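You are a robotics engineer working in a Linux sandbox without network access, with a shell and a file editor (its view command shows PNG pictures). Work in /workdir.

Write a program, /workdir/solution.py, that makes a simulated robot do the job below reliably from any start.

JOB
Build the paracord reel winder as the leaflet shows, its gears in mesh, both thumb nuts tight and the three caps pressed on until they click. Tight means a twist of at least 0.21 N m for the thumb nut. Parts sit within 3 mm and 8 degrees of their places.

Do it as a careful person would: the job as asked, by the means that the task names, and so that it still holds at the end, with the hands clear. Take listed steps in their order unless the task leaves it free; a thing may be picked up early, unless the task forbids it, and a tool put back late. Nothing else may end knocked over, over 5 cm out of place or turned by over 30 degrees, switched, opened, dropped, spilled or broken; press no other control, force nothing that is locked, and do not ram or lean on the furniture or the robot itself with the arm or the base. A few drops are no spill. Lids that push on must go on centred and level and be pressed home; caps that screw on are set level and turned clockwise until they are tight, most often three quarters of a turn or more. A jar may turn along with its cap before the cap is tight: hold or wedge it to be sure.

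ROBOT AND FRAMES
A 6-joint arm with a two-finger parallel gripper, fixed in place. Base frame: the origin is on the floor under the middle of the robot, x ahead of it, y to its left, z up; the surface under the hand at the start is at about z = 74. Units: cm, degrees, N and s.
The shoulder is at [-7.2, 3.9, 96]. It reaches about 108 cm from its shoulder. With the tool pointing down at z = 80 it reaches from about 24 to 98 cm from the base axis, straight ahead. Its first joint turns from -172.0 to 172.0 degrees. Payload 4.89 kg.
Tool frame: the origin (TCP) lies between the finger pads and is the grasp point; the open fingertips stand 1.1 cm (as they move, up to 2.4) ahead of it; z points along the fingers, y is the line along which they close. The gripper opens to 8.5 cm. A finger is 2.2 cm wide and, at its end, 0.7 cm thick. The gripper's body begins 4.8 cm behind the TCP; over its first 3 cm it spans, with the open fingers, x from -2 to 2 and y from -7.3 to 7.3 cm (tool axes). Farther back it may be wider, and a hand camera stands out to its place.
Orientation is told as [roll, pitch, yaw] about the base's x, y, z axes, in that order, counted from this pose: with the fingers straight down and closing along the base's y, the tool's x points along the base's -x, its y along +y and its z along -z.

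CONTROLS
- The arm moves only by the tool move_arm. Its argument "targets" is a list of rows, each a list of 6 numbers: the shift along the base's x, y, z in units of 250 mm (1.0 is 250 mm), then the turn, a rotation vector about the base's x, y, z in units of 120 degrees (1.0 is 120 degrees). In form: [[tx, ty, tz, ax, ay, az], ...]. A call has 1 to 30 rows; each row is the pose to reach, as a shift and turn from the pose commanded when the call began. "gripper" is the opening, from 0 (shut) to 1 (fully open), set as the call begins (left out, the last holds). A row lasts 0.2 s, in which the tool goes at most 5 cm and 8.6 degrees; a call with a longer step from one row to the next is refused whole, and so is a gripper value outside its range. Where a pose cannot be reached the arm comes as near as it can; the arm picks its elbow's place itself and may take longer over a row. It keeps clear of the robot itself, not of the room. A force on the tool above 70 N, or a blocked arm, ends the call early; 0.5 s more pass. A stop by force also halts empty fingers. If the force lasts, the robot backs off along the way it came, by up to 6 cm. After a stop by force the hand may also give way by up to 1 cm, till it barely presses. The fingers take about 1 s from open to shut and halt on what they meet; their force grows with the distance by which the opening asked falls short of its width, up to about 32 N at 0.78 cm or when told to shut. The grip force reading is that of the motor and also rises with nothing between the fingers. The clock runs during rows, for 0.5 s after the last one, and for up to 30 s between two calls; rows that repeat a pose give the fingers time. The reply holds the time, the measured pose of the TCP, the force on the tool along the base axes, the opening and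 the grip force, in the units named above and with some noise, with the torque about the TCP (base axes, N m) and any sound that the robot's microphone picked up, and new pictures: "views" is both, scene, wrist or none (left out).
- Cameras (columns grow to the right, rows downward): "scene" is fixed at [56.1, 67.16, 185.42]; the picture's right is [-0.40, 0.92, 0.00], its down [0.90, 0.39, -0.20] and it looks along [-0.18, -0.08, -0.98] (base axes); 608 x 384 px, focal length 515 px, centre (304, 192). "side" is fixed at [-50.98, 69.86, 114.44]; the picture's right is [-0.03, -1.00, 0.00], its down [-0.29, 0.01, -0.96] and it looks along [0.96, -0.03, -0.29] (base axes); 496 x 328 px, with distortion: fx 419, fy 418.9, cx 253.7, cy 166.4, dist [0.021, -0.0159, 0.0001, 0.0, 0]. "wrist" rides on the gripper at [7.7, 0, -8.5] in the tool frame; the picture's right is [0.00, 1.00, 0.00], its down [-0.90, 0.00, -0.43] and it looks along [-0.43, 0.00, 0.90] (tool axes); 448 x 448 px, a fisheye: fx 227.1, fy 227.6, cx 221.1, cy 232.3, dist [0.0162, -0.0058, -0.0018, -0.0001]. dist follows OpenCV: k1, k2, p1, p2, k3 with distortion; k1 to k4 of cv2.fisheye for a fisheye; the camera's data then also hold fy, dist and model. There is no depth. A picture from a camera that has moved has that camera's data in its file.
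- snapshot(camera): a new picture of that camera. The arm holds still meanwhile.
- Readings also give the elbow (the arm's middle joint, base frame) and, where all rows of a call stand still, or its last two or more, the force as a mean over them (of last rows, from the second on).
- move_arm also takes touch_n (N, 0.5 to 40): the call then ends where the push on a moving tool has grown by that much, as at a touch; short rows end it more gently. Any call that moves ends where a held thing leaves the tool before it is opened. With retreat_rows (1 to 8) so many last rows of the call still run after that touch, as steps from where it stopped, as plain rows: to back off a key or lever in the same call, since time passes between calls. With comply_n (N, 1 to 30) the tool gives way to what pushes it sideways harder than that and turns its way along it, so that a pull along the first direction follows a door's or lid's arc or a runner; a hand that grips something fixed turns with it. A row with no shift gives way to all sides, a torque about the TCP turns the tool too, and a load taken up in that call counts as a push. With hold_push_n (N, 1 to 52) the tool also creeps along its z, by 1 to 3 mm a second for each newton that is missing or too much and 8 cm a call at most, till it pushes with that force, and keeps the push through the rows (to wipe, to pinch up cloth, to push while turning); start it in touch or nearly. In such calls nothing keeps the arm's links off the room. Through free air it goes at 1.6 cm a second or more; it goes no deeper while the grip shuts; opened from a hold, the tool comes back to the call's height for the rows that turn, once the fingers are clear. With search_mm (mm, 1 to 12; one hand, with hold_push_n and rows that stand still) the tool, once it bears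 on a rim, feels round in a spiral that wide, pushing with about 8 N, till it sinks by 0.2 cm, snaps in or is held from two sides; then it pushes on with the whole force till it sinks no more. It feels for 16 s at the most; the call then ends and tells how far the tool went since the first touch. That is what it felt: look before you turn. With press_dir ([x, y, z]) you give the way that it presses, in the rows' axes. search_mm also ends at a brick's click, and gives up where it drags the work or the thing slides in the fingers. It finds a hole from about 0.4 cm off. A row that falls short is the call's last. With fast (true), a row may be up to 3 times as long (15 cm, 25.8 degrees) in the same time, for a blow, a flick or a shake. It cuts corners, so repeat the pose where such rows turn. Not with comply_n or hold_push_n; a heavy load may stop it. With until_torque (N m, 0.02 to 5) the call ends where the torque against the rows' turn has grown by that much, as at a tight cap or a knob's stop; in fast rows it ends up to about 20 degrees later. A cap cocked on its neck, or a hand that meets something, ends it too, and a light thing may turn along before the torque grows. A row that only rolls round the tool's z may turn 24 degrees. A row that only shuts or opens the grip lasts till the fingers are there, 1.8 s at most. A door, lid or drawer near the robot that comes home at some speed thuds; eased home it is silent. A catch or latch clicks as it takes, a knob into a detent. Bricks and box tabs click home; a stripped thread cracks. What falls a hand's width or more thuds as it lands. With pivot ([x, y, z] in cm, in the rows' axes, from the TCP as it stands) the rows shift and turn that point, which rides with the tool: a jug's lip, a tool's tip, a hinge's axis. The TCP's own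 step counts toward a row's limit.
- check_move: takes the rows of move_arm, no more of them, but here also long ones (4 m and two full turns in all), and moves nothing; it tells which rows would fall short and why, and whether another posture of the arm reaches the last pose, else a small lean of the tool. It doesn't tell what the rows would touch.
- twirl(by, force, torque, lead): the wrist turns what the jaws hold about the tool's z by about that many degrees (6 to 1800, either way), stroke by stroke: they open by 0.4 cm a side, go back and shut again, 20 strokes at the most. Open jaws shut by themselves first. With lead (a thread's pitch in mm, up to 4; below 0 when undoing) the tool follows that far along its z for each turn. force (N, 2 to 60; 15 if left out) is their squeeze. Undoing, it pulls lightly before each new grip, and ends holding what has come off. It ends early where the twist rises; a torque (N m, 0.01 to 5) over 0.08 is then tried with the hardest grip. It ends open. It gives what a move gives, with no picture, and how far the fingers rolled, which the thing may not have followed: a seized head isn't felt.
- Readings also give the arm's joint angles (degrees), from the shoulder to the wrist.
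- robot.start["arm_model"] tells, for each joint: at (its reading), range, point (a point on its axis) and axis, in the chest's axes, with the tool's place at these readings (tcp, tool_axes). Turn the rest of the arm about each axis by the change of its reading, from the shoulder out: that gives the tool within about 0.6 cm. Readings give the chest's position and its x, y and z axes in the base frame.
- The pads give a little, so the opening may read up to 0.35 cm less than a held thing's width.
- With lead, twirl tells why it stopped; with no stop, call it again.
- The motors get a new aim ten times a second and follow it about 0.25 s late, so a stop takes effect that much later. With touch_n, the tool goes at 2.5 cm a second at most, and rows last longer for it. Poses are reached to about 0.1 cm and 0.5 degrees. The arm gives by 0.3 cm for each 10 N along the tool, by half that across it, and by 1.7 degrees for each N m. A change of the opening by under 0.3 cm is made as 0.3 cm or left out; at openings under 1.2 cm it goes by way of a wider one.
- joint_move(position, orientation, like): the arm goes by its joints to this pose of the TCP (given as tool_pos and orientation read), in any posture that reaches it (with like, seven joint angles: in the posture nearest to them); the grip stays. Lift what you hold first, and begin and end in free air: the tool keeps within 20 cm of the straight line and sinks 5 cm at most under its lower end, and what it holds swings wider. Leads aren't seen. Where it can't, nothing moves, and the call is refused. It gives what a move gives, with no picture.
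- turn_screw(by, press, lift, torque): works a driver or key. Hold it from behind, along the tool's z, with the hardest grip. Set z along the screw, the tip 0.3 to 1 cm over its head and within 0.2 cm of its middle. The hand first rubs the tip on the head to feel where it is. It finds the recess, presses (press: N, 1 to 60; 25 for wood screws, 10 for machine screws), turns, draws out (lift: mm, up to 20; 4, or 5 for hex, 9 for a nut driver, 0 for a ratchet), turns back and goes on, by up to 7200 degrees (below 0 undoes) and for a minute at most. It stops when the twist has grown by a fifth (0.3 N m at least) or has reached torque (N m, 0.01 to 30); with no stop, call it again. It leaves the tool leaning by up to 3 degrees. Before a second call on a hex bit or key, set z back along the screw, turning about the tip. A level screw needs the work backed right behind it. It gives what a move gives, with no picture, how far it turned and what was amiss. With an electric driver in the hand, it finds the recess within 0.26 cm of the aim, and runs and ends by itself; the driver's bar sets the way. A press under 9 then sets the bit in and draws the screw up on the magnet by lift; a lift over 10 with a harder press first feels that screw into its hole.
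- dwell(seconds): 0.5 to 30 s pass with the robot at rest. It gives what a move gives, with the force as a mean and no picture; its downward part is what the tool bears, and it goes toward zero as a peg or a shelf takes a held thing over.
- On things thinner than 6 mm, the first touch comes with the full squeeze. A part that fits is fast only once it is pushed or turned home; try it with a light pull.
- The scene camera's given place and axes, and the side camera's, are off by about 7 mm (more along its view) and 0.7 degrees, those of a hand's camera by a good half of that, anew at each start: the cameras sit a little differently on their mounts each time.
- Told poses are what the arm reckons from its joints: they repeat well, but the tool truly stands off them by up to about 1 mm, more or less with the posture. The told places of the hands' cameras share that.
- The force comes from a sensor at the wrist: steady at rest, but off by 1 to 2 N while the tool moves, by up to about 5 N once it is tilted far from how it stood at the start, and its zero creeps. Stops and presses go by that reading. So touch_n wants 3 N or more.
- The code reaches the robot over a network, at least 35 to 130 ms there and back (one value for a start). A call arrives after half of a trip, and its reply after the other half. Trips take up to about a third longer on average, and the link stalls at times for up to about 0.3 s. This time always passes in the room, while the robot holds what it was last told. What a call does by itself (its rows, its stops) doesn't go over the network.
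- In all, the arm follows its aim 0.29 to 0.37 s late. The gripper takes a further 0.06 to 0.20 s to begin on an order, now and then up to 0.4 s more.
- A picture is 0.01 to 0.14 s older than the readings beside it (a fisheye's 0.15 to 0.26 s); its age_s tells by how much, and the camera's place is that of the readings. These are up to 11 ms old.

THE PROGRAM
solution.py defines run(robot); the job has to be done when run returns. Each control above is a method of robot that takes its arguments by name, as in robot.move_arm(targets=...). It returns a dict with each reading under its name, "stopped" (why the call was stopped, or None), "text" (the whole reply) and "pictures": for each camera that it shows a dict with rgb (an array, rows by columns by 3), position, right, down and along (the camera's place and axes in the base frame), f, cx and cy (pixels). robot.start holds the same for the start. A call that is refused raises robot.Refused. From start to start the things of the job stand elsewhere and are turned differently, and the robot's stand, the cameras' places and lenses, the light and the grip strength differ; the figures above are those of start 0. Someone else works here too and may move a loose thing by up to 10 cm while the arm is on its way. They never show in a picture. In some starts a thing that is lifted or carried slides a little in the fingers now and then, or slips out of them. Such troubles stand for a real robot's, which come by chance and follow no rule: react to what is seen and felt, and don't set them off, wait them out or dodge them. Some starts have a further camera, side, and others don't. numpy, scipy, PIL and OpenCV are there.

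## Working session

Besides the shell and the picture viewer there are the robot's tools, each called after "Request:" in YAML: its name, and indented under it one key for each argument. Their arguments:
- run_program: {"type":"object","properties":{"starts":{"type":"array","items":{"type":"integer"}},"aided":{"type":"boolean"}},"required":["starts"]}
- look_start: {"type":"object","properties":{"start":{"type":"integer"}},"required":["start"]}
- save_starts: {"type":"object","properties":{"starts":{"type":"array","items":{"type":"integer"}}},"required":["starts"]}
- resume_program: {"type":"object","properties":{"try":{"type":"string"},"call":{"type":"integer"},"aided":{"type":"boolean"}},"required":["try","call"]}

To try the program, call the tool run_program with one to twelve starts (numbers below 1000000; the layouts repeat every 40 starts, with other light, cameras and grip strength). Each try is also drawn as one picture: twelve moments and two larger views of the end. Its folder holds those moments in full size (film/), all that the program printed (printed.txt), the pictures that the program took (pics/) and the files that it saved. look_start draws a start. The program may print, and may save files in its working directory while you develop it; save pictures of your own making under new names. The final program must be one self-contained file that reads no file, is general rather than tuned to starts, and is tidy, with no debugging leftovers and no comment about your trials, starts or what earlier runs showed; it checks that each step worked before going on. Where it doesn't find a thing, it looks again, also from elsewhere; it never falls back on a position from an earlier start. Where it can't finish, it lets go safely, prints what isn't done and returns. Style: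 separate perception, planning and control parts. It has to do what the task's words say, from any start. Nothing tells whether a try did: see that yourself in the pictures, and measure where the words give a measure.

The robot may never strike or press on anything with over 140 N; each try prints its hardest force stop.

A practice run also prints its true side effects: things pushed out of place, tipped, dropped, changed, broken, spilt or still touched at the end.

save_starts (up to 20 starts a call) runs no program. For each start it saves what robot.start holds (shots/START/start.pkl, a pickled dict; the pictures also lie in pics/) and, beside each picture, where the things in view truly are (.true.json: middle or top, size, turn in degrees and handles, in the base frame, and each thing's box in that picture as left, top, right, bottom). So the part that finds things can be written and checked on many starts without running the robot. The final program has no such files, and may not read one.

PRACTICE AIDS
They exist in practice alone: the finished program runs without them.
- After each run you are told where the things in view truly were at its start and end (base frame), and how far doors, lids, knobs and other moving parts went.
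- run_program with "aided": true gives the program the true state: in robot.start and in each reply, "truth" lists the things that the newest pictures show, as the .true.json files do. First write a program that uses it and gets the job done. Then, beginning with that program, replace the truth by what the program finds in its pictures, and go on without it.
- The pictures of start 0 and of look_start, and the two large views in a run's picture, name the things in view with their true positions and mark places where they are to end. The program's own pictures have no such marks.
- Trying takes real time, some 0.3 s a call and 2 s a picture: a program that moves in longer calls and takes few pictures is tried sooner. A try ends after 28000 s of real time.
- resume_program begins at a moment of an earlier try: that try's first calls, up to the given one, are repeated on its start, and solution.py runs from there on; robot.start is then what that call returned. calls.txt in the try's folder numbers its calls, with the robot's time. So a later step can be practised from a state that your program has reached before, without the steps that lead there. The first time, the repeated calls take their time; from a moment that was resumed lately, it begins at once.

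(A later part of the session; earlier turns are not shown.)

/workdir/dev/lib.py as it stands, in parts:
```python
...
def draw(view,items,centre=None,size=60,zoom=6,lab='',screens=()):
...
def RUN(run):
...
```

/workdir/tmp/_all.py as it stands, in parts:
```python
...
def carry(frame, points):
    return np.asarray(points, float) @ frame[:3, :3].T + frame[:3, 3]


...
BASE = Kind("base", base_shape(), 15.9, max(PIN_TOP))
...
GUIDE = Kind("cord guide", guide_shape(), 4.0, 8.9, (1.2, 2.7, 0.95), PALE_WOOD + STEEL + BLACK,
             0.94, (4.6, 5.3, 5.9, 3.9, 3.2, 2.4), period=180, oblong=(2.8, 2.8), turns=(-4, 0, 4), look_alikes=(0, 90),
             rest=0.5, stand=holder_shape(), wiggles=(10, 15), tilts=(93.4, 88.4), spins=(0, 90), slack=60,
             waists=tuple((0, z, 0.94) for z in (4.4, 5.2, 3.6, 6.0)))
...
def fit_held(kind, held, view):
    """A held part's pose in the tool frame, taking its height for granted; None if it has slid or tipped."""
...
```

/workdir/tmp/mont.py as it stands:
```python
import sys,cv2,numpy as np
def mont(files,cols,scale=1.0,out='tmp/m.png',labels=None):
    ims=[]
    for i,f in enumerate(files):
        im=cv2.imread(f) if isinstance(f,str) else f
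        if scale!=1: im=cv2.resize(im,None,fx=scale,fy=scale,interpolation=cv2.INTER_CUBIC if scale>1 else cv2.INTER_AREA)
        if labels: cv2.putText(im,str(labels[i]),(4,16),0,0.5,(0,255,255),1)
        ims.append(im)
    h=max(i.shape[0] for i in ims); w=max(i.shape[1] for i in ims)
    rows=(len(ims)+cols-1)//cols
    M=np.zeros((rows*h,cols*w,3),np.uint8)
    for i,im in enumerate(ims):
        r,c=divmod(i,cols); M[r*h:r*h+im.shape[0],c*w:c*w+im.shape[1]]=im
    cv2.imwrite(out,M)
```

```bash
cd /workdir && sed -n '152,250p' runs/034_start96/log.txt | cut -c1-190; cat dev/lib.py
```

```text
   complete (thumb nut@-12.9) -> None t769 #286 F0.0 w0.00  (127s)
   plan_move  -> (thumb nut[66.41 31.5  74.11]/0.0,G[c0.9 lean0 yaw-30 o4.8],R[c0.0 [55.23 52.56 79.71]/-0.7],True)  
   aim_at  -> True t776 #288 F0.0 w4.80  
   fit_held  -> [-0.08 -0.06  2.6 ]/-29.9  
   take  -> None t784 #292 F-0.8 w2.82  foot[31.69 -8.68  1.98] 
   fit_held  -> [-0.05 -0.03  2.6 ]/-29.9  
   refit_base  -> [48.07 58.74 74.11]/-40.6  
   hover  -> [55.24 52.59 79.71]/-0.6 t791 #294 F0.0 w2.82  foot[9.41 0.02 8.31] 
   sink (1.01,10.00) -> True t795 #296 F6.6 w2.82  foot[ 9.48 -0.05  6.37] 
   lower  -> None t795 #296 F6.6 w2.82  foot[ 9.48 -0.05  6.37] 
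   is_seated  -> True  
   sink (2.50,10.00,0.40) -> True t808 #302 F-0.2 w3.78  
   STOP stopped in row 4: the torque grew by the amount asked; the commanded pose is now the measured one #352 [0.07, -0.01, -0.17]
   sink (2.54,8.00,0.15) -> False t952 #359 F0.9 w0.00 S 
   touch  -> -0.09 t952 #359 F0.9 w0.00 S 
   rub_round (47.00,60.00,0.30) -> False t962 #361 F47.4 w0.00  
  ! screw_down the thumb nut is not down and tight #362
   find_on_pin  -> (155.18,thumb nut[55.25 52.54 79.71]/-40.6)  
   find_fallen  -> (0.18,thumb nut[40.49 53.14 75.47]/-35.0/t90)  
   find_fallen  -> (0.00,None)  
   recognise  -> (0.00,None) t1017 #382 F0.0 w8.48  
   search (thumb nut[55.24 52.59 79.71]/-40.6,thumb nut@9.4) -> thumb nut[55.25 52.54 79.71]/-40.6 t1017 #382 F0.0 w8.48  (25s)
   sink (2.50,10.00,0.40) -> True t1029 #385 F-0.1 w3.71  
   STOP stopped in row 4: the torque grew by the amount asked; the commanded pose is now the measured one #387 [0.05, -0.03, 0.06]
   sink (2.54,8.00,0.15) -> False t1057 #394 F0.3 w0.00 S 
   touch  -> -0.06 t1057 #394 F0.3 w0.00 S 
   STOP stopped in row 3: the torque grew by the amount asked; the commanded pose is now the measured one #396 [-0.05, -0.07, 0.04]
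   rub_round (47.00,60.00,0.30) -> True t1061 #396 F4.3 w0.00 S 
   screw_down  -> None t1063 #397 F-0.6 w0.00  (25s)
   complete (thumb nut@9.4) -> None t1063 #397 F-0.6 w0.00  (174s)
   plan_move  -> (reel[54.61 36.15 74.11]/56.5,G[c0.0 lean0 yaw126 o8.2],R[c0.0 [50.32 56.81 79.87]/49.4],True)  
   aim_at  -> True t1069 #399 F0.0 w8.19  
   fit_held  -> [-0.04 -0.07  3.08]/70.4  
   take  -> None t1078 #403 F-0.4 w6.11  foot[ 19.62 -12.83   1.9 ] 
   fit_held  -> [-0.04 -0.09  3.08]/70.2  
   refit_base  -> [48.12 58.79 74.11]/-41.1  
   hover  -> [50.36 56.83 79.87]/48.9 t1085 #405 F0.0 w6.11  foot[ 2.99 -0.01 12.44] 
   sink (5.55,10.00) -> True t1094 #407 F4.0 w6.11  foot[2.95 0.06 5.8 ] 
   lower  -> None t1094 #407 F4.0 w6.11  foot[2.95 0.06 5.8 ] 
   is_seated  -> True  
   complete (reel@3.0) -> None t1099 #410 F0.2 w7.20  
   plan_move  -> (crank[45.28 47.4  74.11]/-53.7,G[c0.0 lean0 yaw-54 o5.1],R[c0.9 [42.58 63.63 79.87]/48.9],True)  
   aim_at  -> True t1107 #413 F0.0 w5.09  
   fit_held  -> [-0.02 -0.01  2.55]/-1.0  
   take  -> None t1116 #417 F-0.2 w3.07  foot[  5.41 -10.36   2.01] 
   fit_held  -> [-0.   -0.05  2.55]/-1.2  
   refit_base  -> [48.11 58.72 74.11]/-40.7  
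   hover  -> [42.53 63.52 79.87]/49.3 t1123 #419 F0.0 w3.07  foot[-7.34  0.02  9.74] 
   sink (2.92,10.00) -> True t1129 #421 F3.8 w3.07  foot[-7.35  0.03  5.8 ] 
   lower  -> None t1129 #421 F3.8 w3.07  foot[-7.35  0.03  5.8 ] 
   is_seated  -> True  
   complete (crank@-7.4) -> None t1134 #424 F0.0 w4.06  
   plan_move  -> (cap[44.49 31.26 74.11]/0.0,G[c0.0 lean0 yaw40 o4.4],R[c0.0 [42.53 63.52 81.47]/-0.7],True)  
   aim_at  -> True t1141 #426 F0.0 w4.35  
   fit_held  -> [ 0.02 -0.04  2.65]/40.1  
   take  -> None t1150 #430 F-0.6 w2.40  foot[ 15.18 -23.15   1.98] 
   fit_held  -> [-0.01 -0.04  2.65]/40.1  
   refit_base  -> [48.12 58.74 74.11]/-40.7  
   hover  -> [42.54 63.54 81.47]/-0.7 t1158 #432 F0.0 w2.40  foot[-7.32 -0.02  9.76] 
   sink (1.11,10.00) -> True t1162 #434 F2.6 w2.40  foot[-7.34 -0.    7.51] 
   lower  -> None t1162 #434 F2.6 w2.40  foot[-7.34 -0.    7.51] 
   heard snap #435
   sink (0.80,16.00,0.10) -> True t1165 #435 F13.9 w2.37  foot[-7.32  0.05  7.23] 
   complete (cap@-7.4) -> None t1170 #438 F-0.0 w3.39  (24s)
   plan_move  -> (cap[43.78 40.28 74.11]/0.0,G[c0.0 lean0 yaw140 o4.4],R[c0.7 [46.92 59.77 80.12]/-0.7],True)  
   aim_at  -> True t1177 #440 F0.0 w4.42  
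   fit_held  -> [ 0.05 -0.04  2.63]/140.2  
   take  -> None t1186 #444 F-0.2 w2.37  foot[  8.76 -16.8    1.96] 
   fit_held  -> [ 0.05 -0.04  2.63]/140.2  
   refit_base  -> [48.12 58.75 74.11]/-40.7  
   hover  -> [46.92 59.78 80.12]/-0.7 t1192 #446 F0.0 w2.37  foot[-1.57  0.    8.4 ] 
   sink (1.08,10.00) -> True t1196 #448 F3.0 w2.37  foot[-1.63  0.    6.16] 
   lower  -> None t1196 #448 F3.0 w2.37  foot[-1.63  0.    6.16] 
   heard snap #449
   sink (0.80,16.00,0.10) -> True t1199 #449 F14.5 w2.37  foot[-1.63 -0.03  5.94] 
   complete (cap@-1.6) -> None t1204 #452 F0.2 w3.39  (23s)
   plan_move  -> (cord guide[77.35 38.99 74.56]/-68.2,G[c2.5 lean20 yaw7 o2.9],R[c5.0 [46.68 35.59 74.54]/-69.2/t45],False)  (36s)
   aim_at  -> True t1241 #454 F0.0 w3.01  
   fit_held  -> [2.15 0.   6.93]/74.3/t160  
   take  -> None t1249 #458 F-0.2 w0.99  foot[35.03  4.1   2.43] 
   sink (3.05,5.00,0.30) -> True t1257 #460 F0.4 w0.99  foot[ 14.06 -18.49   0.39] 
   set_down  -> None t1261 #462 F0.3 w1.89  
   find_fallen  -> (12.90,cord guide[55.19 37.15 74.96]/-179.5/t93)  
   find_fallen  -> (53.09,cord guide[46.61 37.09 74.96]/0.9/t93)  
   find_propped  -> (37.59,cord guide[46.61 37.11 74.96]/1.0/t93)  
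   recognise  -> (53.09,cord guide[46.61 37.09 74.96]/0.9/t93) t1299 #473 F0.0 w8.50  (30s)
   search (cord guide[46.71 35.56 74.5 ]/-69.5/t45,cap@3.0) -> cord guide[46.61 37.09 74.96]/0.9/t93 t1299 #473 F0.0 w8.50  (31s)
   plan_move  -> (cap[79.1  51.23 74.11]/-0.0,G[c9.4 lean20 yaw85 o4.4],R[c0.0 [50.38 56.81 84.12]/4.3],True)  
   aim_at  -> True t1319 #476 F0.0 w4.32  
   fit_held  -> [ 0.57 -0.03  2.86]/84.7/t160  
   take  -> None t1327 #480 F-0.6 w2.37  foot[28.35 14.62  1.96] 
   fit_held  -> [ 0.52 -0.04  2.88]/84.7/t160  
   refit_base  -> [48.08 58.69 74.11]/-40.6  
   hover  -> [50.34 56.76 84.12]/4.4 t1335 #482 F0.0 w2.37  foot[ 3.    0.   12.38] 
   sink (1.11,10.00) -> True t1340 #484 F1.1 w2.37  foot[ 2.9   0.11 10.12] 
   lower  -> None t1340 #484 F1.1 w2.37  foot[ 2.9   0.11 10.12] 
   heard snap #485
   sink (0.80,16.00,0.10) -> True t1343 #485 F13.5 w2.37  foot[2.89 0.15 9.94] 
   complete (cap@3.0) -> None t1348 #488 F-0.1 w3.39  (107s)
import glob,json,pickle,sys,os
sys.path.insert(0,'/workdir/tmp')
from mont import mont
_src=''.join(open(f).read()+'\n\n' for f in sorted(glob.glob('/workdir/src/*.py')))
open('/workdir/tmp/_all.py','w').write(_src)
exec(compile(_src,'/workdir/tmp/_all.py','exec'))
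np.set_printoptions(precision=3,suppress=True,linewidth=160)
CAM_IN_TOOL=pose([7.687,0,-8.4],np.array([[0,1,0],[-0.9028,0,-0.4301],[-0.4301,0,0.9028]]).T)
def V(png,mount=np.zeros(6),opening=8.5):
    p=json.load(open(png[:-4]+'.json')); p['rgb']=cv2.imread(png)[...,::-1]
    v=View(p,None,opening,mount)
    if 'wrist' in png: v.tool=v.told@inverse(CAM_IN_TOOL)
    return v
def draw(view,items,centre=None,size=60,zoom=6,lab='',screens=()):
    c=view.project(np.array(centre,float)) if centre is not None else view.centre
    x0,y0=c[0]-size,c[1]-size
    M=np.array([[zoom,0,-x0*zoom],[0,zoom,-y0*zoom]])
    im=cv2.warpAffine(np.ascontiguousarray(view.rgb[...,::-1]),M,(int(2*size*zoom),)*2,flags=cv2.INTER_CUBIC)
    im=(255*(im/255.)**0.7).astype(np.uint8)
    for shape,fr in items:
        e=edges_in_view(shape,fr,view,screens)
        if len(e)==0: continue
        for p in view.project(carry(fr,e[:,:3])):
            cv2.circle(im,(int((p[0]-x0)*zoom*4),int((p[1]-y0)*zoom*4)),4,(0,255,0),-1,cv2.LINE_AA,2)
    cv2.putText(im,lab,(4,14),0,0.45,(0,255,255))
    return im
def REC(run):
    "-> scene view, truth dict list, [(tag, View)]"
    sc,tr,rec=pickle.load(open(f'/workdir/runs/{run}/rec.pkl','rb'))
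    T={}
    for l in [tr]+[r[4] or [] for r in rec]:
        for t in l: T[(t['name'],tuple(t['centre']))]=t
    return View(sc),list(T.values()),[(r[0],View(r[1],r[2],r[3])) for r in rec]
def SITE(run):
    "calibrated survey: table, leaflet, base, views, truth"
    sc,T,vs=REC(run); W=[v for _,v in vs]; f=f'/workdir/runs/{run}/site.pkl'
    if not os.path.exists(f):
        table=find_table([sc],sc.on_level(sc.centre,74)); L=find_leaflet(W[:2],table); scr=[(leaflet_shape(),leaflet_sheet(L))]
        m,B,_=calibrate(W[10:],find_base(W[:10],table,scr))
        for v in W: v.remount(m)
        table=refine_table(table,W[:10]); pickle.dump((table.frame,table.half,L,B,m),open(f,'wb'))
    fr,h,L,B,m=pickle.load(open(f,'rb'))
    for v in W: v.remount(m)
    return Table(fr,h),L,B,W,T
NAMES={'shaft bush':BUSH,'large gear':LARGE_GEAR,'middle gear':MIDDLE_GEAR,'small gear':SMALL_GEAR,'pillar':PILLAR,'bridge plate':PLATE,'crank':CRANK,'winder reel':REEL,'cord guide':GUIDE,'shaft cap':CAP,'thumb nut':NUT,'winder base':BASE}
def true_part(t):
    k=NAMES[t['name']]; fr=upright(*t['centre'][:2],74+k.rest,t['yaw'])
    return Part(k,fr@upright(1.53,0,0) if k is CRANK else fr,True)
KN={k.name:k for k in SEARCH_ORDER}
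def RUN(run):
    "-> list of (record, View, Scene) of a job run"
    out=[]
    for r in pickle.load(open(f'/workdir/runs/{run}/rec.pkl','rb')):
        sc=Scene(Table(*r['table'])); sc.leaflet=r['leaflet']; sc.base=r['base']; sc.loose=[Part(KN[n],f) for n,f in r['loose']]; sc.built={STEPS[i]:f for i,f in r['built']}
        for p in sc.loose: p.stocked=not p.fallen and abs(p.frame[2,3]-74-p.kind.rest)<0.25
        for d,b,f in r.get('rests',()): s=Shape(); s.drums=d; s.blocks=b; sc.stands.append((s,f))
        out.append((r,View(r['pic'],r['tool'],r['opening'],r['mount']),sc))
    return out
def TRUTH(run):
    "true parts at the start, from the aided records (first sighting of each)"
    T=[]
    for r in pickle.load(open(f'/workdir/runs/{run}/rec.pkl','rb')):
        if r['caller']!='look_at': break
        for t in r['truth'] or []:
            if t['name'] in NAMES and not any(u['name']==t['name'] and gap(u['centre'],t['centre'])<1 for u in T): T.append(t)
    return [true_part(t) for t in T]
def SURVEY(run):
    "-> calibrated survey views, empty scene, parts found in the run"
    R=RUN(run); n=next(i for i,(r,_,_) in enumerate(R) if r['loose']); W=[v for _,v,_ in R[:n]]
    for v in W: v.remount(R[n][0]['mount'])
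    sc=R[n][2]; found=sc.loose; sc.loose=[]; return W,sc,found
```

```bash
cd /workdir && cat > tmp/g1.py <<'E'
exec(open('/workdir/dev/lib.py').read())
R=RUN('034_start96')
ims=[]
for i,(r,v,sc) in enumerate(R):
    if r['part']=='cord guide' or 490<=r['n']<=490 or r['n']==551: print(i,r['n'],r['caller'],r['part'])
idx=[i for i,(r,v,sc) in enumerate(R) if r['part']=='cord guide' and r['n']>480]
for i in idx:
    r,v,sc=R[i]
    held=r['held']
    new=fit_held(GUIDE,held,v)
    fr=v.tool@(new if new is not None else held)
    ims.append(draw(v,[(GUIDE.shape,fr),(BASE.shape,sc.base)],carry(fr,(0,0,3.5)),100,2.6,str(r['n'])))
while len(ims)%3: ims.append(np.zeros_like(ims[0]))
cv2.imwrite('/workdir/tmp/v1.png',np.vstack([np.hstack(ims[i:i+3]) for i in range(0,len(ims),3)]))
E
OMP_NUM_THREADS=1 python3 tmp/g1.py
```

```text
101 457 take cord guide
110 490 aim_at None
111 493 take cord guide
112 496 hover cord guide
123 533 take cord guide
129 551 aim_at None
130 554 take cord guide
131 557 hover cord guide
```

View /workdir/tmp/v1.png

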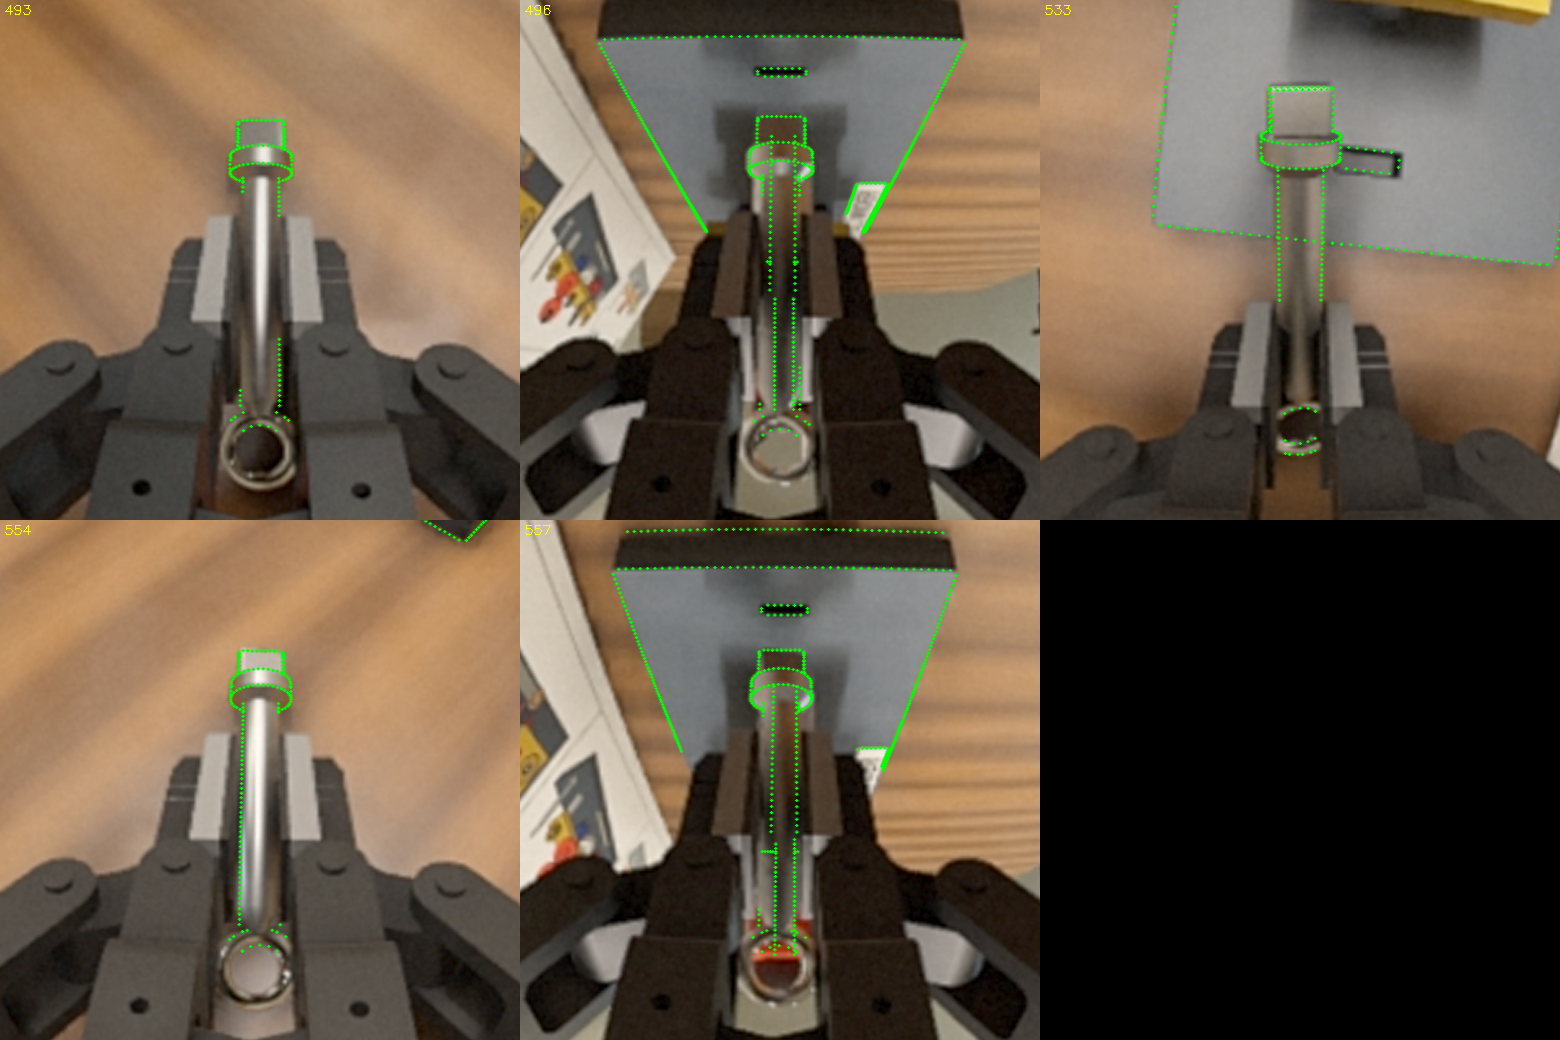

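```bash
cd /workdir && for f in runs/033_start*/log.txt runs/034_start87/log.txt runs/02[5-9]_start*/log.txt runs/03[0-2]_start*/log.txt; do awk -v F=$f '/plan_move  -> \(cord guide.*\/t(8|9).*True\)/{p=1; print F} p&&/fit_held|sink|give_way|feel_round|wiggle|touch|truth-held|!|plan_move/{print substr($0,1,140)} /touch  ->|  ! /{p=0}' $f; done | head -190
```

```text
runs/033_start59/log.txt
   plan_move  -> (cord guide[42.27 36.99 74.84]/118.8/t88,G[c2.9 lean-35 yaw29 o2.9],R[c8.1 [55.28 52.98 74.51]/136.2],True)  
    truth-held [0.16 0.01 0.07] 1 [1.6, 1.9, 8.9] 89
   fit_held  -> [ 4.37 -0.03  5.63]/-90.0/t126  
    truth-held [-0.08  0.    0.21] 1 [1.6, 1.9, 8.9] 1
   fit_held  -> [ 4.5  -0.07  5.46]/-90.0/t126  
   sink (1.40,10.00) -> True t3121 #1096 F5.8 w0.99  foot[13.48 -0.01  0.53] 
   sink (2.54,8.00,0.15) -> False t3134 #1102 F1.4 w0.00 S 
   touch  -> -0.09 t3134 #1102 F1.4 w0.00 S 
runs/034_start87/log.txt
   plan_move  -> (cord guide[30.44 68.05 74.86]/150.5/t93,G[c7.1 lean-60 yaw150 o2.9],R[c3.4 [57.95 57.52 74.43]/129.1],True)  
   fit_held  -> [1.44 0.07 5.34]/-0.0/t147  
   fit_held  -> [1.56 0.04 5.26]/-0.0/t147  
   sink (1.40,10.00) -> False t1237 #478 F1.4 w0.96 S foot[13.5  -0.03  1.58] 
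   give_way () -> None t1239 #479 F7.2 w0.96  foot[13.48 -0.01  1.58] 
   sink (1.31,10.00) -> False t1240 #480 F0.9 w0.96 S foot[13.49  0.02  1.58] 
   feel_round () -> None t1253 #481 F6.8 w1.00 S foot[13.73  0.06  0.55] 
   sink (0.28,10.00) -> True t1254 #482 F6.5 w1.00  foot[13.73  0.06  0.55] 
   sink (2.54,8.00,0.15) -> False t1269 #488 F0.7 w0.00 S 
   touch  -> -0.07 t1269 #488 F0.7 w0.00 S 
runs/025_start56/log.txt
   plan_move  -> (cord guide[46.56 35.61 74.81]/91.5/t88,G[c2.3 lean-30 yaw1 o2.9],R[c8.6 [58.21 49.99 74.48]/139.2],True)  
    truth-held [0.18 0.05 0.04] 1 [1.6, 1.9, 8.9] 89
   fit_held  -> [4.67 0.03 5.13]/-89.8/t121  
    truth-held [-0.07 -0.03  0.11] -2 [1.6, 1.9, 8.9] 0
   fit_held  -> [4.76 0.   5.  ]/-89.8/t121  
   sink (1.32,10.00) -> True t1193 #467 F3.9 w1.00  foot[13.43 -0.04  0.47] awk: fatal: cannot open file `runs/03[0-2]_start*/log.txt' for reading: No such file or directory
```

```bash
cd /workdir && sed -n 95,294p src/20_camera.py; cat > tmp/g2.py <<'E'
exec(open('/workdir/dev/lib.py').read())
R=RUN('034_start96')
ims=[]
r,v,sc=R[110]
p=[p for p in sc.loose if p.kind is GUIDE][0]
for i in (103,104,105,106,110):
    r,v,_=R[i]; print(i,r['n'],r['caller'])
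    ims.append(draw(v,[(GUIDE.shape,p.frame)],p.middle,65,4,str(r['n'])))
ims.append(draw(R[103][1],[],p.middle,65,4,''))
cv2.imwrite('/workdir/tmp/v1.png',np.vstack([np.hstack(ims[i:i+3]) for i in range(0,len(ims),3)]))
E
OMP_NUM_THREADS=1 python3 tmp/g2.py
```

```text
            cv2.circle(view.heed, pixel, 3, 0, -1)
        return view

    def edge_strength(self, pixels, normals, blur=0.7):
        """How sharply the colour changes across the given normals, from 0 to 1."""
        if blur not in self.slopes:
            smooth = cv2.GaussianBlur(self.tone, (0, 0), blur)
            self.slopes[blur] = [self.heed[..., None] * cv2.Sobel(smooth, cv2.CV_32F, *order, scale=1 / 8)
                                 for order in ((1, 0), (0, 1))]
        by_column, by_row = (sample(slope, pixels) for slope in self.slopes[blur])
        nx, ny = normals[..., :1].astype(np.float32), normals[..., 1:].astype(np.float32)
        across = np.linalg.norm(by_column * nx + by_row * ny, axis=-1)
        along = np.linalg.norm(by_row * nx - by_column * ny, axis=-1)
        strength = np.maximum(across - along, 0.0)
        return strength / (strength + 2.5)

    def nearest_edges(self, pixels, normals, reach):
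        """Offset (px) along each normal to the best edge within reach, and how clear that edge is, from 0 to 1."""
        steps = np.arange(-reach - 1.0, reach + 1.01, 0.5)
        tangents = normals[:, ::-1] * (1, -1)
        line = pixels[:, None] + steps[:, None] * normals[:, None]
        profile = sum(sample(self.tone, line + side * tangents[:, None]) for side in (-0.7, 0, 0.7)) / 3
        slope = np.linalg.norm(profile[:, 3:] - profile[:, :-3], axis=-1) / 1.5
        places = (steps[3:] + steps[:-3]) / 2
        before, here, after = slope[:, :-2], slope[:, 1:-1], slope[:, 2:]
        peaks = (here >= before) & (here > after)
        merit = peaks * np.sqrt(here) * np.exp(-(places[1:-1] / reach) ** 2)
        pick = np.arange(len(pixels)), merit.argmax(1)
        bend = np.minimum(before[pick] - 2 * here[pick] + after[pick], -1e-6)
        offset = places[1:-1][pick[1]] + np.clip(0.25 * (before[pick] - after[pick]) / bend, -0.25, 0.25)
        return offset, np.clip((here[pick] - 0.8) / 3.0, 0.0, 1.0) * peaks[pick] * sample(self.heed, pixels)


def behind_block(eye, points, low, high):
    """Which points are hidden from the eye by an axis-parallel block."""
    enter, leave = 0.0, 1.0
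    for axis in range(3):
        way = points[..., axis] - eye[axis] + 1e-9
        first, second = (low[axis] - eye[axis]) / way, (high[axis] - eye[axis]) / way
        enter, leave = np.maximum(enter, np.minimum(first, second)), np.minimum(leave, np.maximum(first, second))
    return enter < leave


def behind_drum(eye, points, x, y, radius, bottom, top):
    """Which points are hidden from the eye by an upright cylinder."""
    way, start = points - eye, eye[:2] - (x, y)
    a = np.maximum(way[..., 0] ** 2 + way[..., 1] ** 2, 1e-12)
    b = way[..., :2] @ start
    root = b * b - a * (start @ start - radius ** 2)
    half = np.sqrt(np.maximum(root, 0.0))
    rise = np.where(np.abs(way[..., 2]) < 1e-9, 1e-9, way[..., 2])
    first, second = (bottom - eye[2]) / rise, (top - eye[2]) / rise
    enter = np.maximum(np.maximum((-b - half) / a, np.minimum(first, second)), 0.0)
    leave = np.minimum(np.minimum((-b + half) / a, np.maximum(first, second)), 1.0)
    return (root > 0) & (enter < leave)


class Shape:
    """The edges of a thing and the solids that hide them, with z = 0 at its foot."""

    def __init__(self, spacing=0.12):
        self.spacing = spacing
        self.edges = np.zeros((0, 7))    # point, tangent, weight
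        self.drums, self.blocks = [], []
        self.clear = []                  # blocks that take up room but hide nothing

    def __add__(self, other):
        both = Shape(self.spacing)
        both.edges = np.vstack([self.edges, other.edges])
        both.drums, both.blocks, both.clear = self.drums + other.drums, self.blocks + other.blocks, self.clear + other.clear
        return both

    def add(self, points, tangents, weight):
        self.edges = np.vstack([self.edges, np.column_stack([points, tangents, np.full(len(points), weight)])])
        return self

    def ring(self, radius, z, x=0.0, y=0.0, weight=1.0):
        count = max(12, int(2 * math.pi * radius / self.spacing))
        angle = np.arange(count) * 2 * math.pi / count
        cos, sin, zero = np.cos(angle), np.sin(angle), np.zeros(count)
        return self.add(np.c_[x + radius * cos, y + radius * sin, zero + z], np.c_[-sin, cos, zero], weight)

    def line(self, start, end, weight=1.0):
        way = np.subtract(end, start)
        length = np.linalg.norm(way)
        count = max(1, int(length / self.spacing))
        points = start + (np.arange(count)[:, None] + 1) / (count + 1) * way
        return self.add(points, np.tile(way / length, (count, 1)), weight)

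    def frame(self, x0, x1, y0, y1, z, weight=1.0):
        corners = [(x0, y0, z), (x1, y0, z), (x1, y1, z), (x0, y1, z)]
        for index in range(4):
            self.line(corners[index - 1], corners[index], weight)
        return self

    def drum(self, radius, bottom, top, x=0.0, y=0.0, weight=1.0):
        """A solid upright cylinder; its two sides count as edges with this weight."""
        self.drums.append((x, y, radius, bottom, top, weight))
        return self

    def block(self, x0, x1, y0, y1, bottom, top):
        self.blocks.append((np.array([x0, y0, bottom]), np.array([x1, y1, top])))
        return self

    def posts(self, x, y, bottom, top, weight=1.0):
        """The four upright edges of a block round the z axis."""
        for corner in itertools.product((-x, x), (-y, y)):
            self.line((*corner, bottom), (*corner, top), weight)
        return self

    def solids(self):
        """The corners of each solid."""
        circle = np.array([heading(angle) for angle in range(0, 360, 20)])
        drums = [np.vstack([circle * radius + (x, y, z) for z in (bottom, top)])
                 for x, y, radius, bottom, top, _ in self.drums]
        return drums + [np.array(list(itertools.product(*zip(low, high)))) for low, high in self.blocks + self.clear]

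    def hides(self, eye, points, grow):
        hidden = np.zeros(points.shape[:-1], bool)
        for x, y, radius, bottom, top, _ in self.drums:
            hidden |= behind_drum(eye, points, x, y, radius + grow, bottom - grow, top + grow)
        for low, high in self.blocks:
            hidden |= behind_block(eye, points, low - grow, high + grow)
        return hidden

    def contains(self, points, grow):
        inside = [(np.hypot(*(points[:, :2] - (x, y)).T) < radius + grow) & (points[:, 2] > bottom - grow) & (points[:, 2] < top + grow)
                  for x, y, radius, bottom, top, _ in self.drums]
        inside += [np.all((points > low - grow) & (points < high + grow), 1) for low, high in self.blocks + self.clear]
        return np.any(inside, 0)

    def lies_over(self, frame, points, grow):
        """Which points lie in or under the thing in this pose."""
        back = inverse(frame)
        sky, points = 1e5 * back[:3, 2], carry(back, points)
        under = [behind_block(sky, points, low - grow, high + grow) for low, high in self.clear]
        return np.any([self.hides(sky, points, grow), *under], 0)

    def visible(self, eye):
        """The edges seen from this point of the thing's own frame."""
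        sides = Shape(self.spacing)
        for x, y, radius, bottom, top, weight in self.drums:
            distance = gap(eye, (x, y))
            if weight and distance > radius + 0.25 * max(eye[2] - top, bottom - eye[2], 0.0):
                for sign in (-1, 1):
                    angle = bearing(eye[:2] - (x, y)) + sign * math.degrees(math.acos(radius / distance))
                    foot = np.array([x, y, bottom]) + radius * heading(angle)
                    sides.line(foot, foot + (top - bottom) * UP, weight)
        edges = np.vstack([self.edges, sides.edges])
        return edges[~self.hides(eye, edges[:, :3], -0.02)]


def edges_in_view(shape, frame, view, screens=()):
    """The shape's edges that this view shows; screens are (shape, pose) pairs that may hide them."""
    edges = shape.visible(carry(inverse(frame), view.eye))
    return edges[view.shows(carry(frame, edges[:, :3]), screens)]


def outline(edges, frame, view):
    """Pixels and unit normals of these edges in the view."""
    pixels = view.project(carry(frame, edges[:, :3]))
    along = view.project(carry(frame, edges[:, :3] + 0.01 * edges[:, 3:6])) - pixels
    along /= np.maximum(np.linalg.norm(along, axis=1, keepdims=True), 1e-9)
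    return pixels, along[:, ::-1] * (1, -1)


def align(shape, views, place, spread, reaches=(3, 2, 1.5, 1.5), screens=()):
    """Draws a shape onto the edges in the views.

    place(values, view) gives the shape's pose (and may move the view's camera); the values start
    at zero and are expected within `spread`.  Returns them with the share of edges that were found.
    """
    spread = np.asarray(spread, float)
    values, support = np.zeros(len(spread)), 0.0
    for reach in reaches:
        rows, misses, weights, total = [], [], [], 0.0
        for view in views:
            frame = place(values, view)
            edges = edges_in_view(shape, frame, view, screens)
            if len(edges) < 6:
                continue
            pixels, normals = outline(edges, frame, view)
            offset, clearness = view.nearest_edges(pixels, normals, reach)
            moved = [view.project(carry(place(values + step, view), edges[:, :3]))
                     for step in 1e-3 * np.eye(len(values))]
            rows.append(np.einsum("kij,ij->ik", np.array(moved) - pixels, normals) * 1e3)
            misses.append(offset)
            weights.append(edges[:, 6] * clearness)
            total += edges[:, 6].sum()
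        if not rows:
            return values, 0.0
        rows, misses, weights = np.vstack(rows), np.concatenate(misses), np.concatenate(weights)
        step = np.zeros(len(values))
        for scale in (1.0, 0.6, 0.35, 0.3):
            trust = weights / (1 + ((misses - rows @ step) / (scale * reach)) ** 2)
            step = np.linalg.solve(rows.T @ (rows * trust[:, None]) + np.diag(1 / spread ** 2),
                                   rows.T @ (misses * trust) - values / spread ** 2)
        values = values + step
        support = float(weights[np.abs(misses - rows @ step) < 0.8].sum() / total)
    return values, support
103 466 look_at
104 468 look_at
105 470 look_at
106 473 look_at
110 490 aim_at
```

View /workdir/tmp/v1.png

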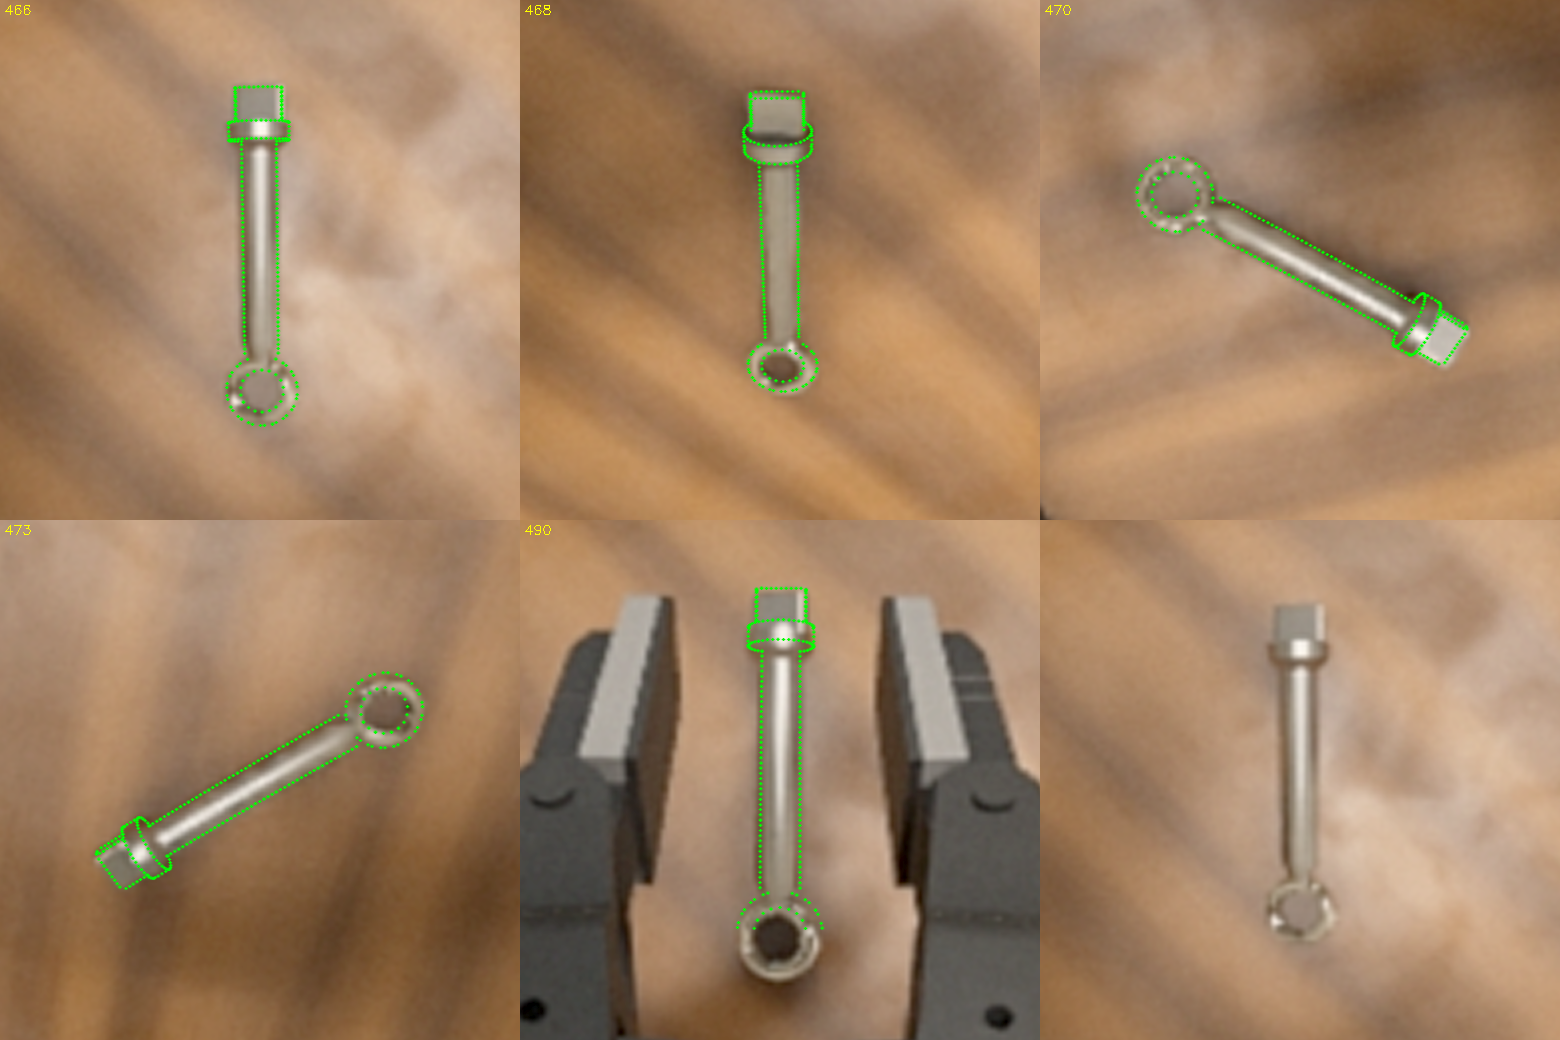

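```bash
cd /workdir
sed -n '/complete (small gear/,/complete (middle gear/p' runs/034_start94/log.txt | cut -c1-180; echo; sed -n '/complete (bush@3.0/,/complete (small gear/p' runs/034_start99/log.txt | cut -c1-180; grep -h -B2 "left the tool" runs/034_start*/log.txt | cut -c1-150
```

```text
   complete (small gear@3.0) -> None t244 #91 F-0.2 w3.08  
   plan_move  -> (middle gear[55.58 64.55 74.05]/8.5,G[c0.5 lean0 yaw-11 o4.1],R[c0.7 [64.39 24.21 76.33]/3.9],True)  
   aim_at  -> True t251 #93 F0.0 w4.09  
   fit_held  -> [-0.02  0.02  3.65]/-20.3  
   take  -> None t259 #97 F-0.6 w2.06  foot[ 33.58 -21.69   2.01] 
   fit_held  -> [-0.    0.01  3.65]/-20.2  
   refit_base  -> [63.26 25.34 74.05]/133.9  
   hover  -> [64.36 24.2  76.33]/3.9 t267 #99 F0.0 w2.06  foot[-1.65 -0.    8.39] 
   sink (5.00,10.00) -> False t275 #101 F1.4 w2.06 S foot[-1.61  0.    2.8 ] 
   wiggle ([64.37 24.18 76.85],12) -> None t282 #102 F6.8 w2.06  foot[-1.64  0.    2.8 ] 
   sink (0.67,10.00) -> False t283 #103 F2.4 w2.06 S foot[-1.64  0.    2.8 ] 
   wiggle ([64.4  24.16 76.85],20) -> None t290 #104 F3.8 w2.06  foot[-1.64  0.02  2.8 ] 
   sink (0.67,10.00) -> False t291 #105 F1.6 w2.06 S foot[-1.64  0.02  2.8 ] 
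   wiggle ([64.39 24.15 76.85],20) -> None t298 #106 F4.4 w2.06  foot[-1.64  0.02  2.8 ] 
   sink (0.67,10.00) -> False t299 #107 F2.0 w2.06 S foot[-1.63  0.02  2.8 ] 
   give_way () -> None t301 #108 F7.1 w2.06  foot[-1.64  0.02  2.8 ] 
   sink (0.67,10.00) -> False t303 #109 F1.6 w2.06 S foot[-1.64  0.02  2.8 ] 
   STOP stopped in row 10: it sank and bears again, or is held from two sides; the commanded pose is now the measured  #110 [0.08, -0.04, -0.02]
   feel_round () -> None t308 #110 F7.2 w2.06 S foot[-1.61  0.04  2.8 ] 
   sink (0.67,10.00) -> False t310 #111 F1.7 w2.06 S foot[-1.63  0.04  2.8 ] 
   give_way () -> None t312 #112 F7.1 w2.06  foot[-1.64  0.03  2.79] 
   sink (0.66,10.00) -> False t314 #113 F1.4 w2.06 S foot[-1.66 -0.    2.79] 
   STOP stopped in row 10: it sank and bears again, or is held from two sides; the commanded pose is now the measured  #114 [0.04, -0.07, 0.0]
   feel_round () -> None t320 #114 F7.3 w2.06 S foot[-1.61  0.02  2.79] 
   sink (0.66,10.00) -> False t321 #115 F1.4 w2.06 S foot[-1.61  0.01  2.79] 
  ! lower the middle gear does not go into its place #115
   sink (3.05,5.00,0.30) -> False t335 #119 F1.4 w2.06 S foot[37.76  0.85  0.49] 
   set_down  -> None t338 #121 F0.3 w3.04  
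   get_free  -> None t338 #121 F0.3 w3.04  
   find_fallen  -> (79.59,middle gear[36.47 51.93 74.05]/-1.1)  
   find_fallen  -> (288.40,middle gear[36.48 51.95 74.05]/-1.0)  
   find_propped  -> (208.57,middle gear[36.47 51.95 73.94]/-1.0)  
   recognise  -> (288.40,middle gear[36.48 51.95 74.05]/-1.0) t367 #132 F0.0 w8.50  
   search (middle gear[36.47 51.97 74.54]/20.2,middle gear@-1.6) -> middle gear[36.48 51.95 74.05]/-1.0 t367 #132 F0.0 w8.50  (20s)
   plan_move  -> (middle gear[36.48 51.95 74.05]/-1.0,G[c0.0 lean0 yaw-91 o4.1],R[c0.7 [64.36 24.2  76.33]/3.9],True)  
   aim_at  -> True t376 #134 F0.0 w4.13  
  ! take the fingers did not close on the middle gear #139
   find_fallen  -> (68.84,middle gear[43.08 45.79 74.05]/-2.7)  
   find_fallen  -> (292.66,middle gear[43.1  45.83 74.05]/-2.7)  
   find_propped  -> (207.07,middle gear[43.09 45.84 73.94]/-2.7)  
   recognise  -> (292.66,middle gear[43.1  45.83 74.05]/-2.7) t413 #149 F0.0 w8.50  
   search (middle gear[36.43 51.96 74.05]/-1.1,middle gear@-1.6) -> middle gear[43.1  45.83 74.05]/-2.7 t413 #149 F0.0 w8.50  
   plan_move  -> (middle gear[43.1  45.83 74.05]/-2.7,G[c0.0 lean0 yaw67 o4.1],R[c0.8 [64.36 24.2  76.33]/23.9],True)  
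   aim_at  -> True t422 #151 F0.0 w4.09  
   fit_held  -> [0.   0.   3.68]/69.9  
   take  -> None t430 #155 F-0.7 w2.06  foot[28.78  0.3   2.  ] 
   fit_held  -> [ 0.03 -0.01  3.68]/71.9  
   refit_base  -> [63.29 25.36 74.05]/134.0  
   hover  -> [64.39 24.22 76.33]/24.0 t437 #157 F0.0 w2.03  foot[-1.64  0.06  8.39] 
   sink (5.05,10.00) -> True t445 #159 F6.0 w2.03  foot[-1.61  0.03  2.35] 
   lower  -> None t445 #159 F6.0 w2.03  foot[-1.61  0.03  2.35] 
   is_seated  -> True  
   complete (middle gear@-1.6) -> None t450 #162 F0.1 w3.04  (132s)

   complete (bush@3.0) -> None t273 #107 F0.4 w2.85  (24s)
   plan_move  -> (small gear[ 0.16 73.77 74.09]/7.6,G[c0.0 lean0 yaw8 o4.1],R[c0.8 [47.67 60.24 76.37]/46.3],True)  
   aim_at  -> True t281 #109 F0.0 w4.03  
   fit_held  -> [-0.09 -0.06  4.19]/-1.1  
  ! take the part has slipped #113
   sink (3.05,5.00,0.30) -> False t304 #118 F1.5 w1.41 S foot[ 16.31 -16.21   1.92] 
   set_down  -> None t308 #120 F0.5 w3.11  
   get_free  -> None t308 #120 F0.5 w3.11  
   find_fallen  -> (43.27,small gear[46.03 39.35 74.09]/-0.4)  
   find_fallen  -> (153.61,small gear[46.01 39.33 74.09]/-0.2)  
   find_propped  -> (102.68,small gear[46.01 39.33 74.02]/-0.2)  
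   recognise  -> (153.61,small gear[46.01 39.33 74.09]/-0.2) t336 #131 F0.0 w8.50  
   search (small gear[46.1  39.3  76.01]/1.0,small gear@3.0) -> small gear[46.01 39.33 74.09]/-0.2 t336 #131 F0.0 w8.50  (21s)
   plan_move  -> (small gear[46.01 39.33 74.09]/-0.2,G[c0.0 lean0 yaw-0 o4.1],R[c0.8 [47.67 60.24 76.37]/-43.7],True)  
   aim_at  -> True t347 #133 F0.0 w4.07  
   fit_held  -> [-0.02 -0.01  4.24]/-0.8  
   take  -> None t356 #137 F-0.1 w2.07  foot[ 16.3  -16.28   1.94] 
   STOP stopped in row 8: the held thing left the tool; the commanded pose is now the measured one #138 [-0.03, 0.0, 0.0]
  ! hover the part has slipped #138
   get_free  -> None t362 #141 F0.0 w3.07  
   find_fallen  -> (35.56,small gear[49.76 45.94 74.09]/84.8)  
   find_fallen  -> (156.92,small gear[49.75 45.95 74.09]/-5.3)  
   find_propped  -> (104.01,small gear[49.74 45.96 74.03]/-5.3)  
   recognise  -> (156.92,small gear[49.75 45.95 74.09]/-5.3) t387 #151 F0.0 w8.50  
   search (small gear[46.91 51.01 80.06]/-24.5,small gear@3.0) -> small gear[49.75 45.95 74.09]/-5.3 t387 #151 F0.0 w8.50  
   plan_move  -> (small gear[49.75 45.95 74.09]/-5.3,G[c0.0 lean0 yaw-5 o4.1],R[c0.8 [47.67 60.24 76.37]/-43.7],True)  
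   aim_at  -> True t402 #154 F0.0 w4.03  
   fit_held  -> [-0.05 -0.06  4.23]/0.2  
   take  -> None t410 #158 F-0.3 w2.07  foot[14.43 -8.92  1.98] 
   fit_held  -> [-0.11 -0.07  4.23]/0.7  
   refit_base  -> [45.5  62.26 74.09]/-43.6  
   hover  -> [47.65 60.21 76.37]/-43.6 t415 #160 F0.0 w2.07  foot[ 3.03  0.03 12.34] 
   sink (9.03,10.00) -> True t428 #163 F4.2 w2.07  foot[ 3.05 -0.02  2.28] 
   lower  -> None t428 #163 F4.2 w2.07  foot[ 3.05 -0.02  2.28] 
   is_seated  -> True  
   complete (small gear@3.0) -> None t433 #166 F0.1 w3.07  (87s)
   fit_held  -> [-0.08  0.02  2.63]/0.1  
   take  -> None t185 #71 F-0.4 w1.79  foot[-25.59   9.18   1.99] 
   STOP stopped in row 11: the held thing left the tool; the commanded pose is now the measured one #72 [0.0, -0.07, 0.01]
--
   take  -> None t275 #105 F-0.6 w2.07  foot[-29.43  19.69   1.95] 
   heard thud #106
   STOP stopped in row 17: the held thing left the tool; the commanded pose is now the measured one #106 [-0.03, -0.03, 0.02]
--
   aim_at  -> True t109 #39 F0.0 w3.80  
   fit_held  -> [-0.05 -0.02  2.61]/-0.1  
   STOP stopped in row 4: the held thing left the tool; the commanded pose is now the measured one #43 [0.0, -0.04, 0.0]
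--
   fit_held  -> [2.63 0.02 8.09]/-100.8/t160  
   take  -> None t1071 #424 F-0.7 w0.96  foot[33.11  4.84  2.42] 
   STOP stopped in row 13: the held thing left the tool; the commanded pose is now the measured one #425 [0.06, -0.02, 0.04]
--
   refit_base  -> [46.79 54.45 74.05]/-45.5  
   hover  -> [48.87 52.33 78.13]/4.5 t191 #73 F0.0 w1.76  foot[ 2.97 -0.05 12.35] 
   STOP stopped in row 30: the held thing left the tool; the commanded pose is now the measured one #75 [0.03, 0.11, 0.02]
--
   fit_held  -> [-0.3   0.02  2.78]/-69.9/t170  
   take  -> None t193 #71 F-0.6 w1.76  foot[-30.16  12.86   1.95] 
   STOP stopped in row 18: the held thing left the tool; the commanded pose is now the measured one #72 [-0.03, -0.07, 0.03]
--
   refit_base  -> [48.07 58.74 74.11]/-40.7  
   hover  -> [50.32 56.81 78.19]/-0.7 t253 #93 F0.0 w1.79  foot[ 2.95  0.02 12.38] 
   STOP stopped in row 16: the held thing left the tool; the commanded pose is now the measured one #95 [0.01, -0.05, 0.08]
--
   fit_held  -> [-0.04 -0.04  2.65]/0.3  
   take  -> None t150 #57 F-0.9 w1.81  foot[-42.01  -7.89   2.01] 
   STOP stopped in row 7: the held thing left the tool; the commanded pose is now the measured one #58 [0.04, -0.05, 0.01]
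--
   fit_held  -> [-0.02 -0.01  4.24]/-0.8  
   take  -> None t356 #137 F-0.1 w2.07  foot[ 16.3  -16.28   1.94] 
   STOP stopped in row 8: the held thing left the tool; the commanded pose is now the measured one #138 [-0.03, 0.0, 0.0]
--
   fit_held  -> [-0.02 -0.    3.71]/139.9  
   take  -> None t480 #185 F-0.7 w2.07  foot[-23.06   0.47   1.94] 
   STOP stopped in row 4: the held thing left the tool; the commanded pose is now the measured one #186 [-0.12, 0.11, -0.01]
```

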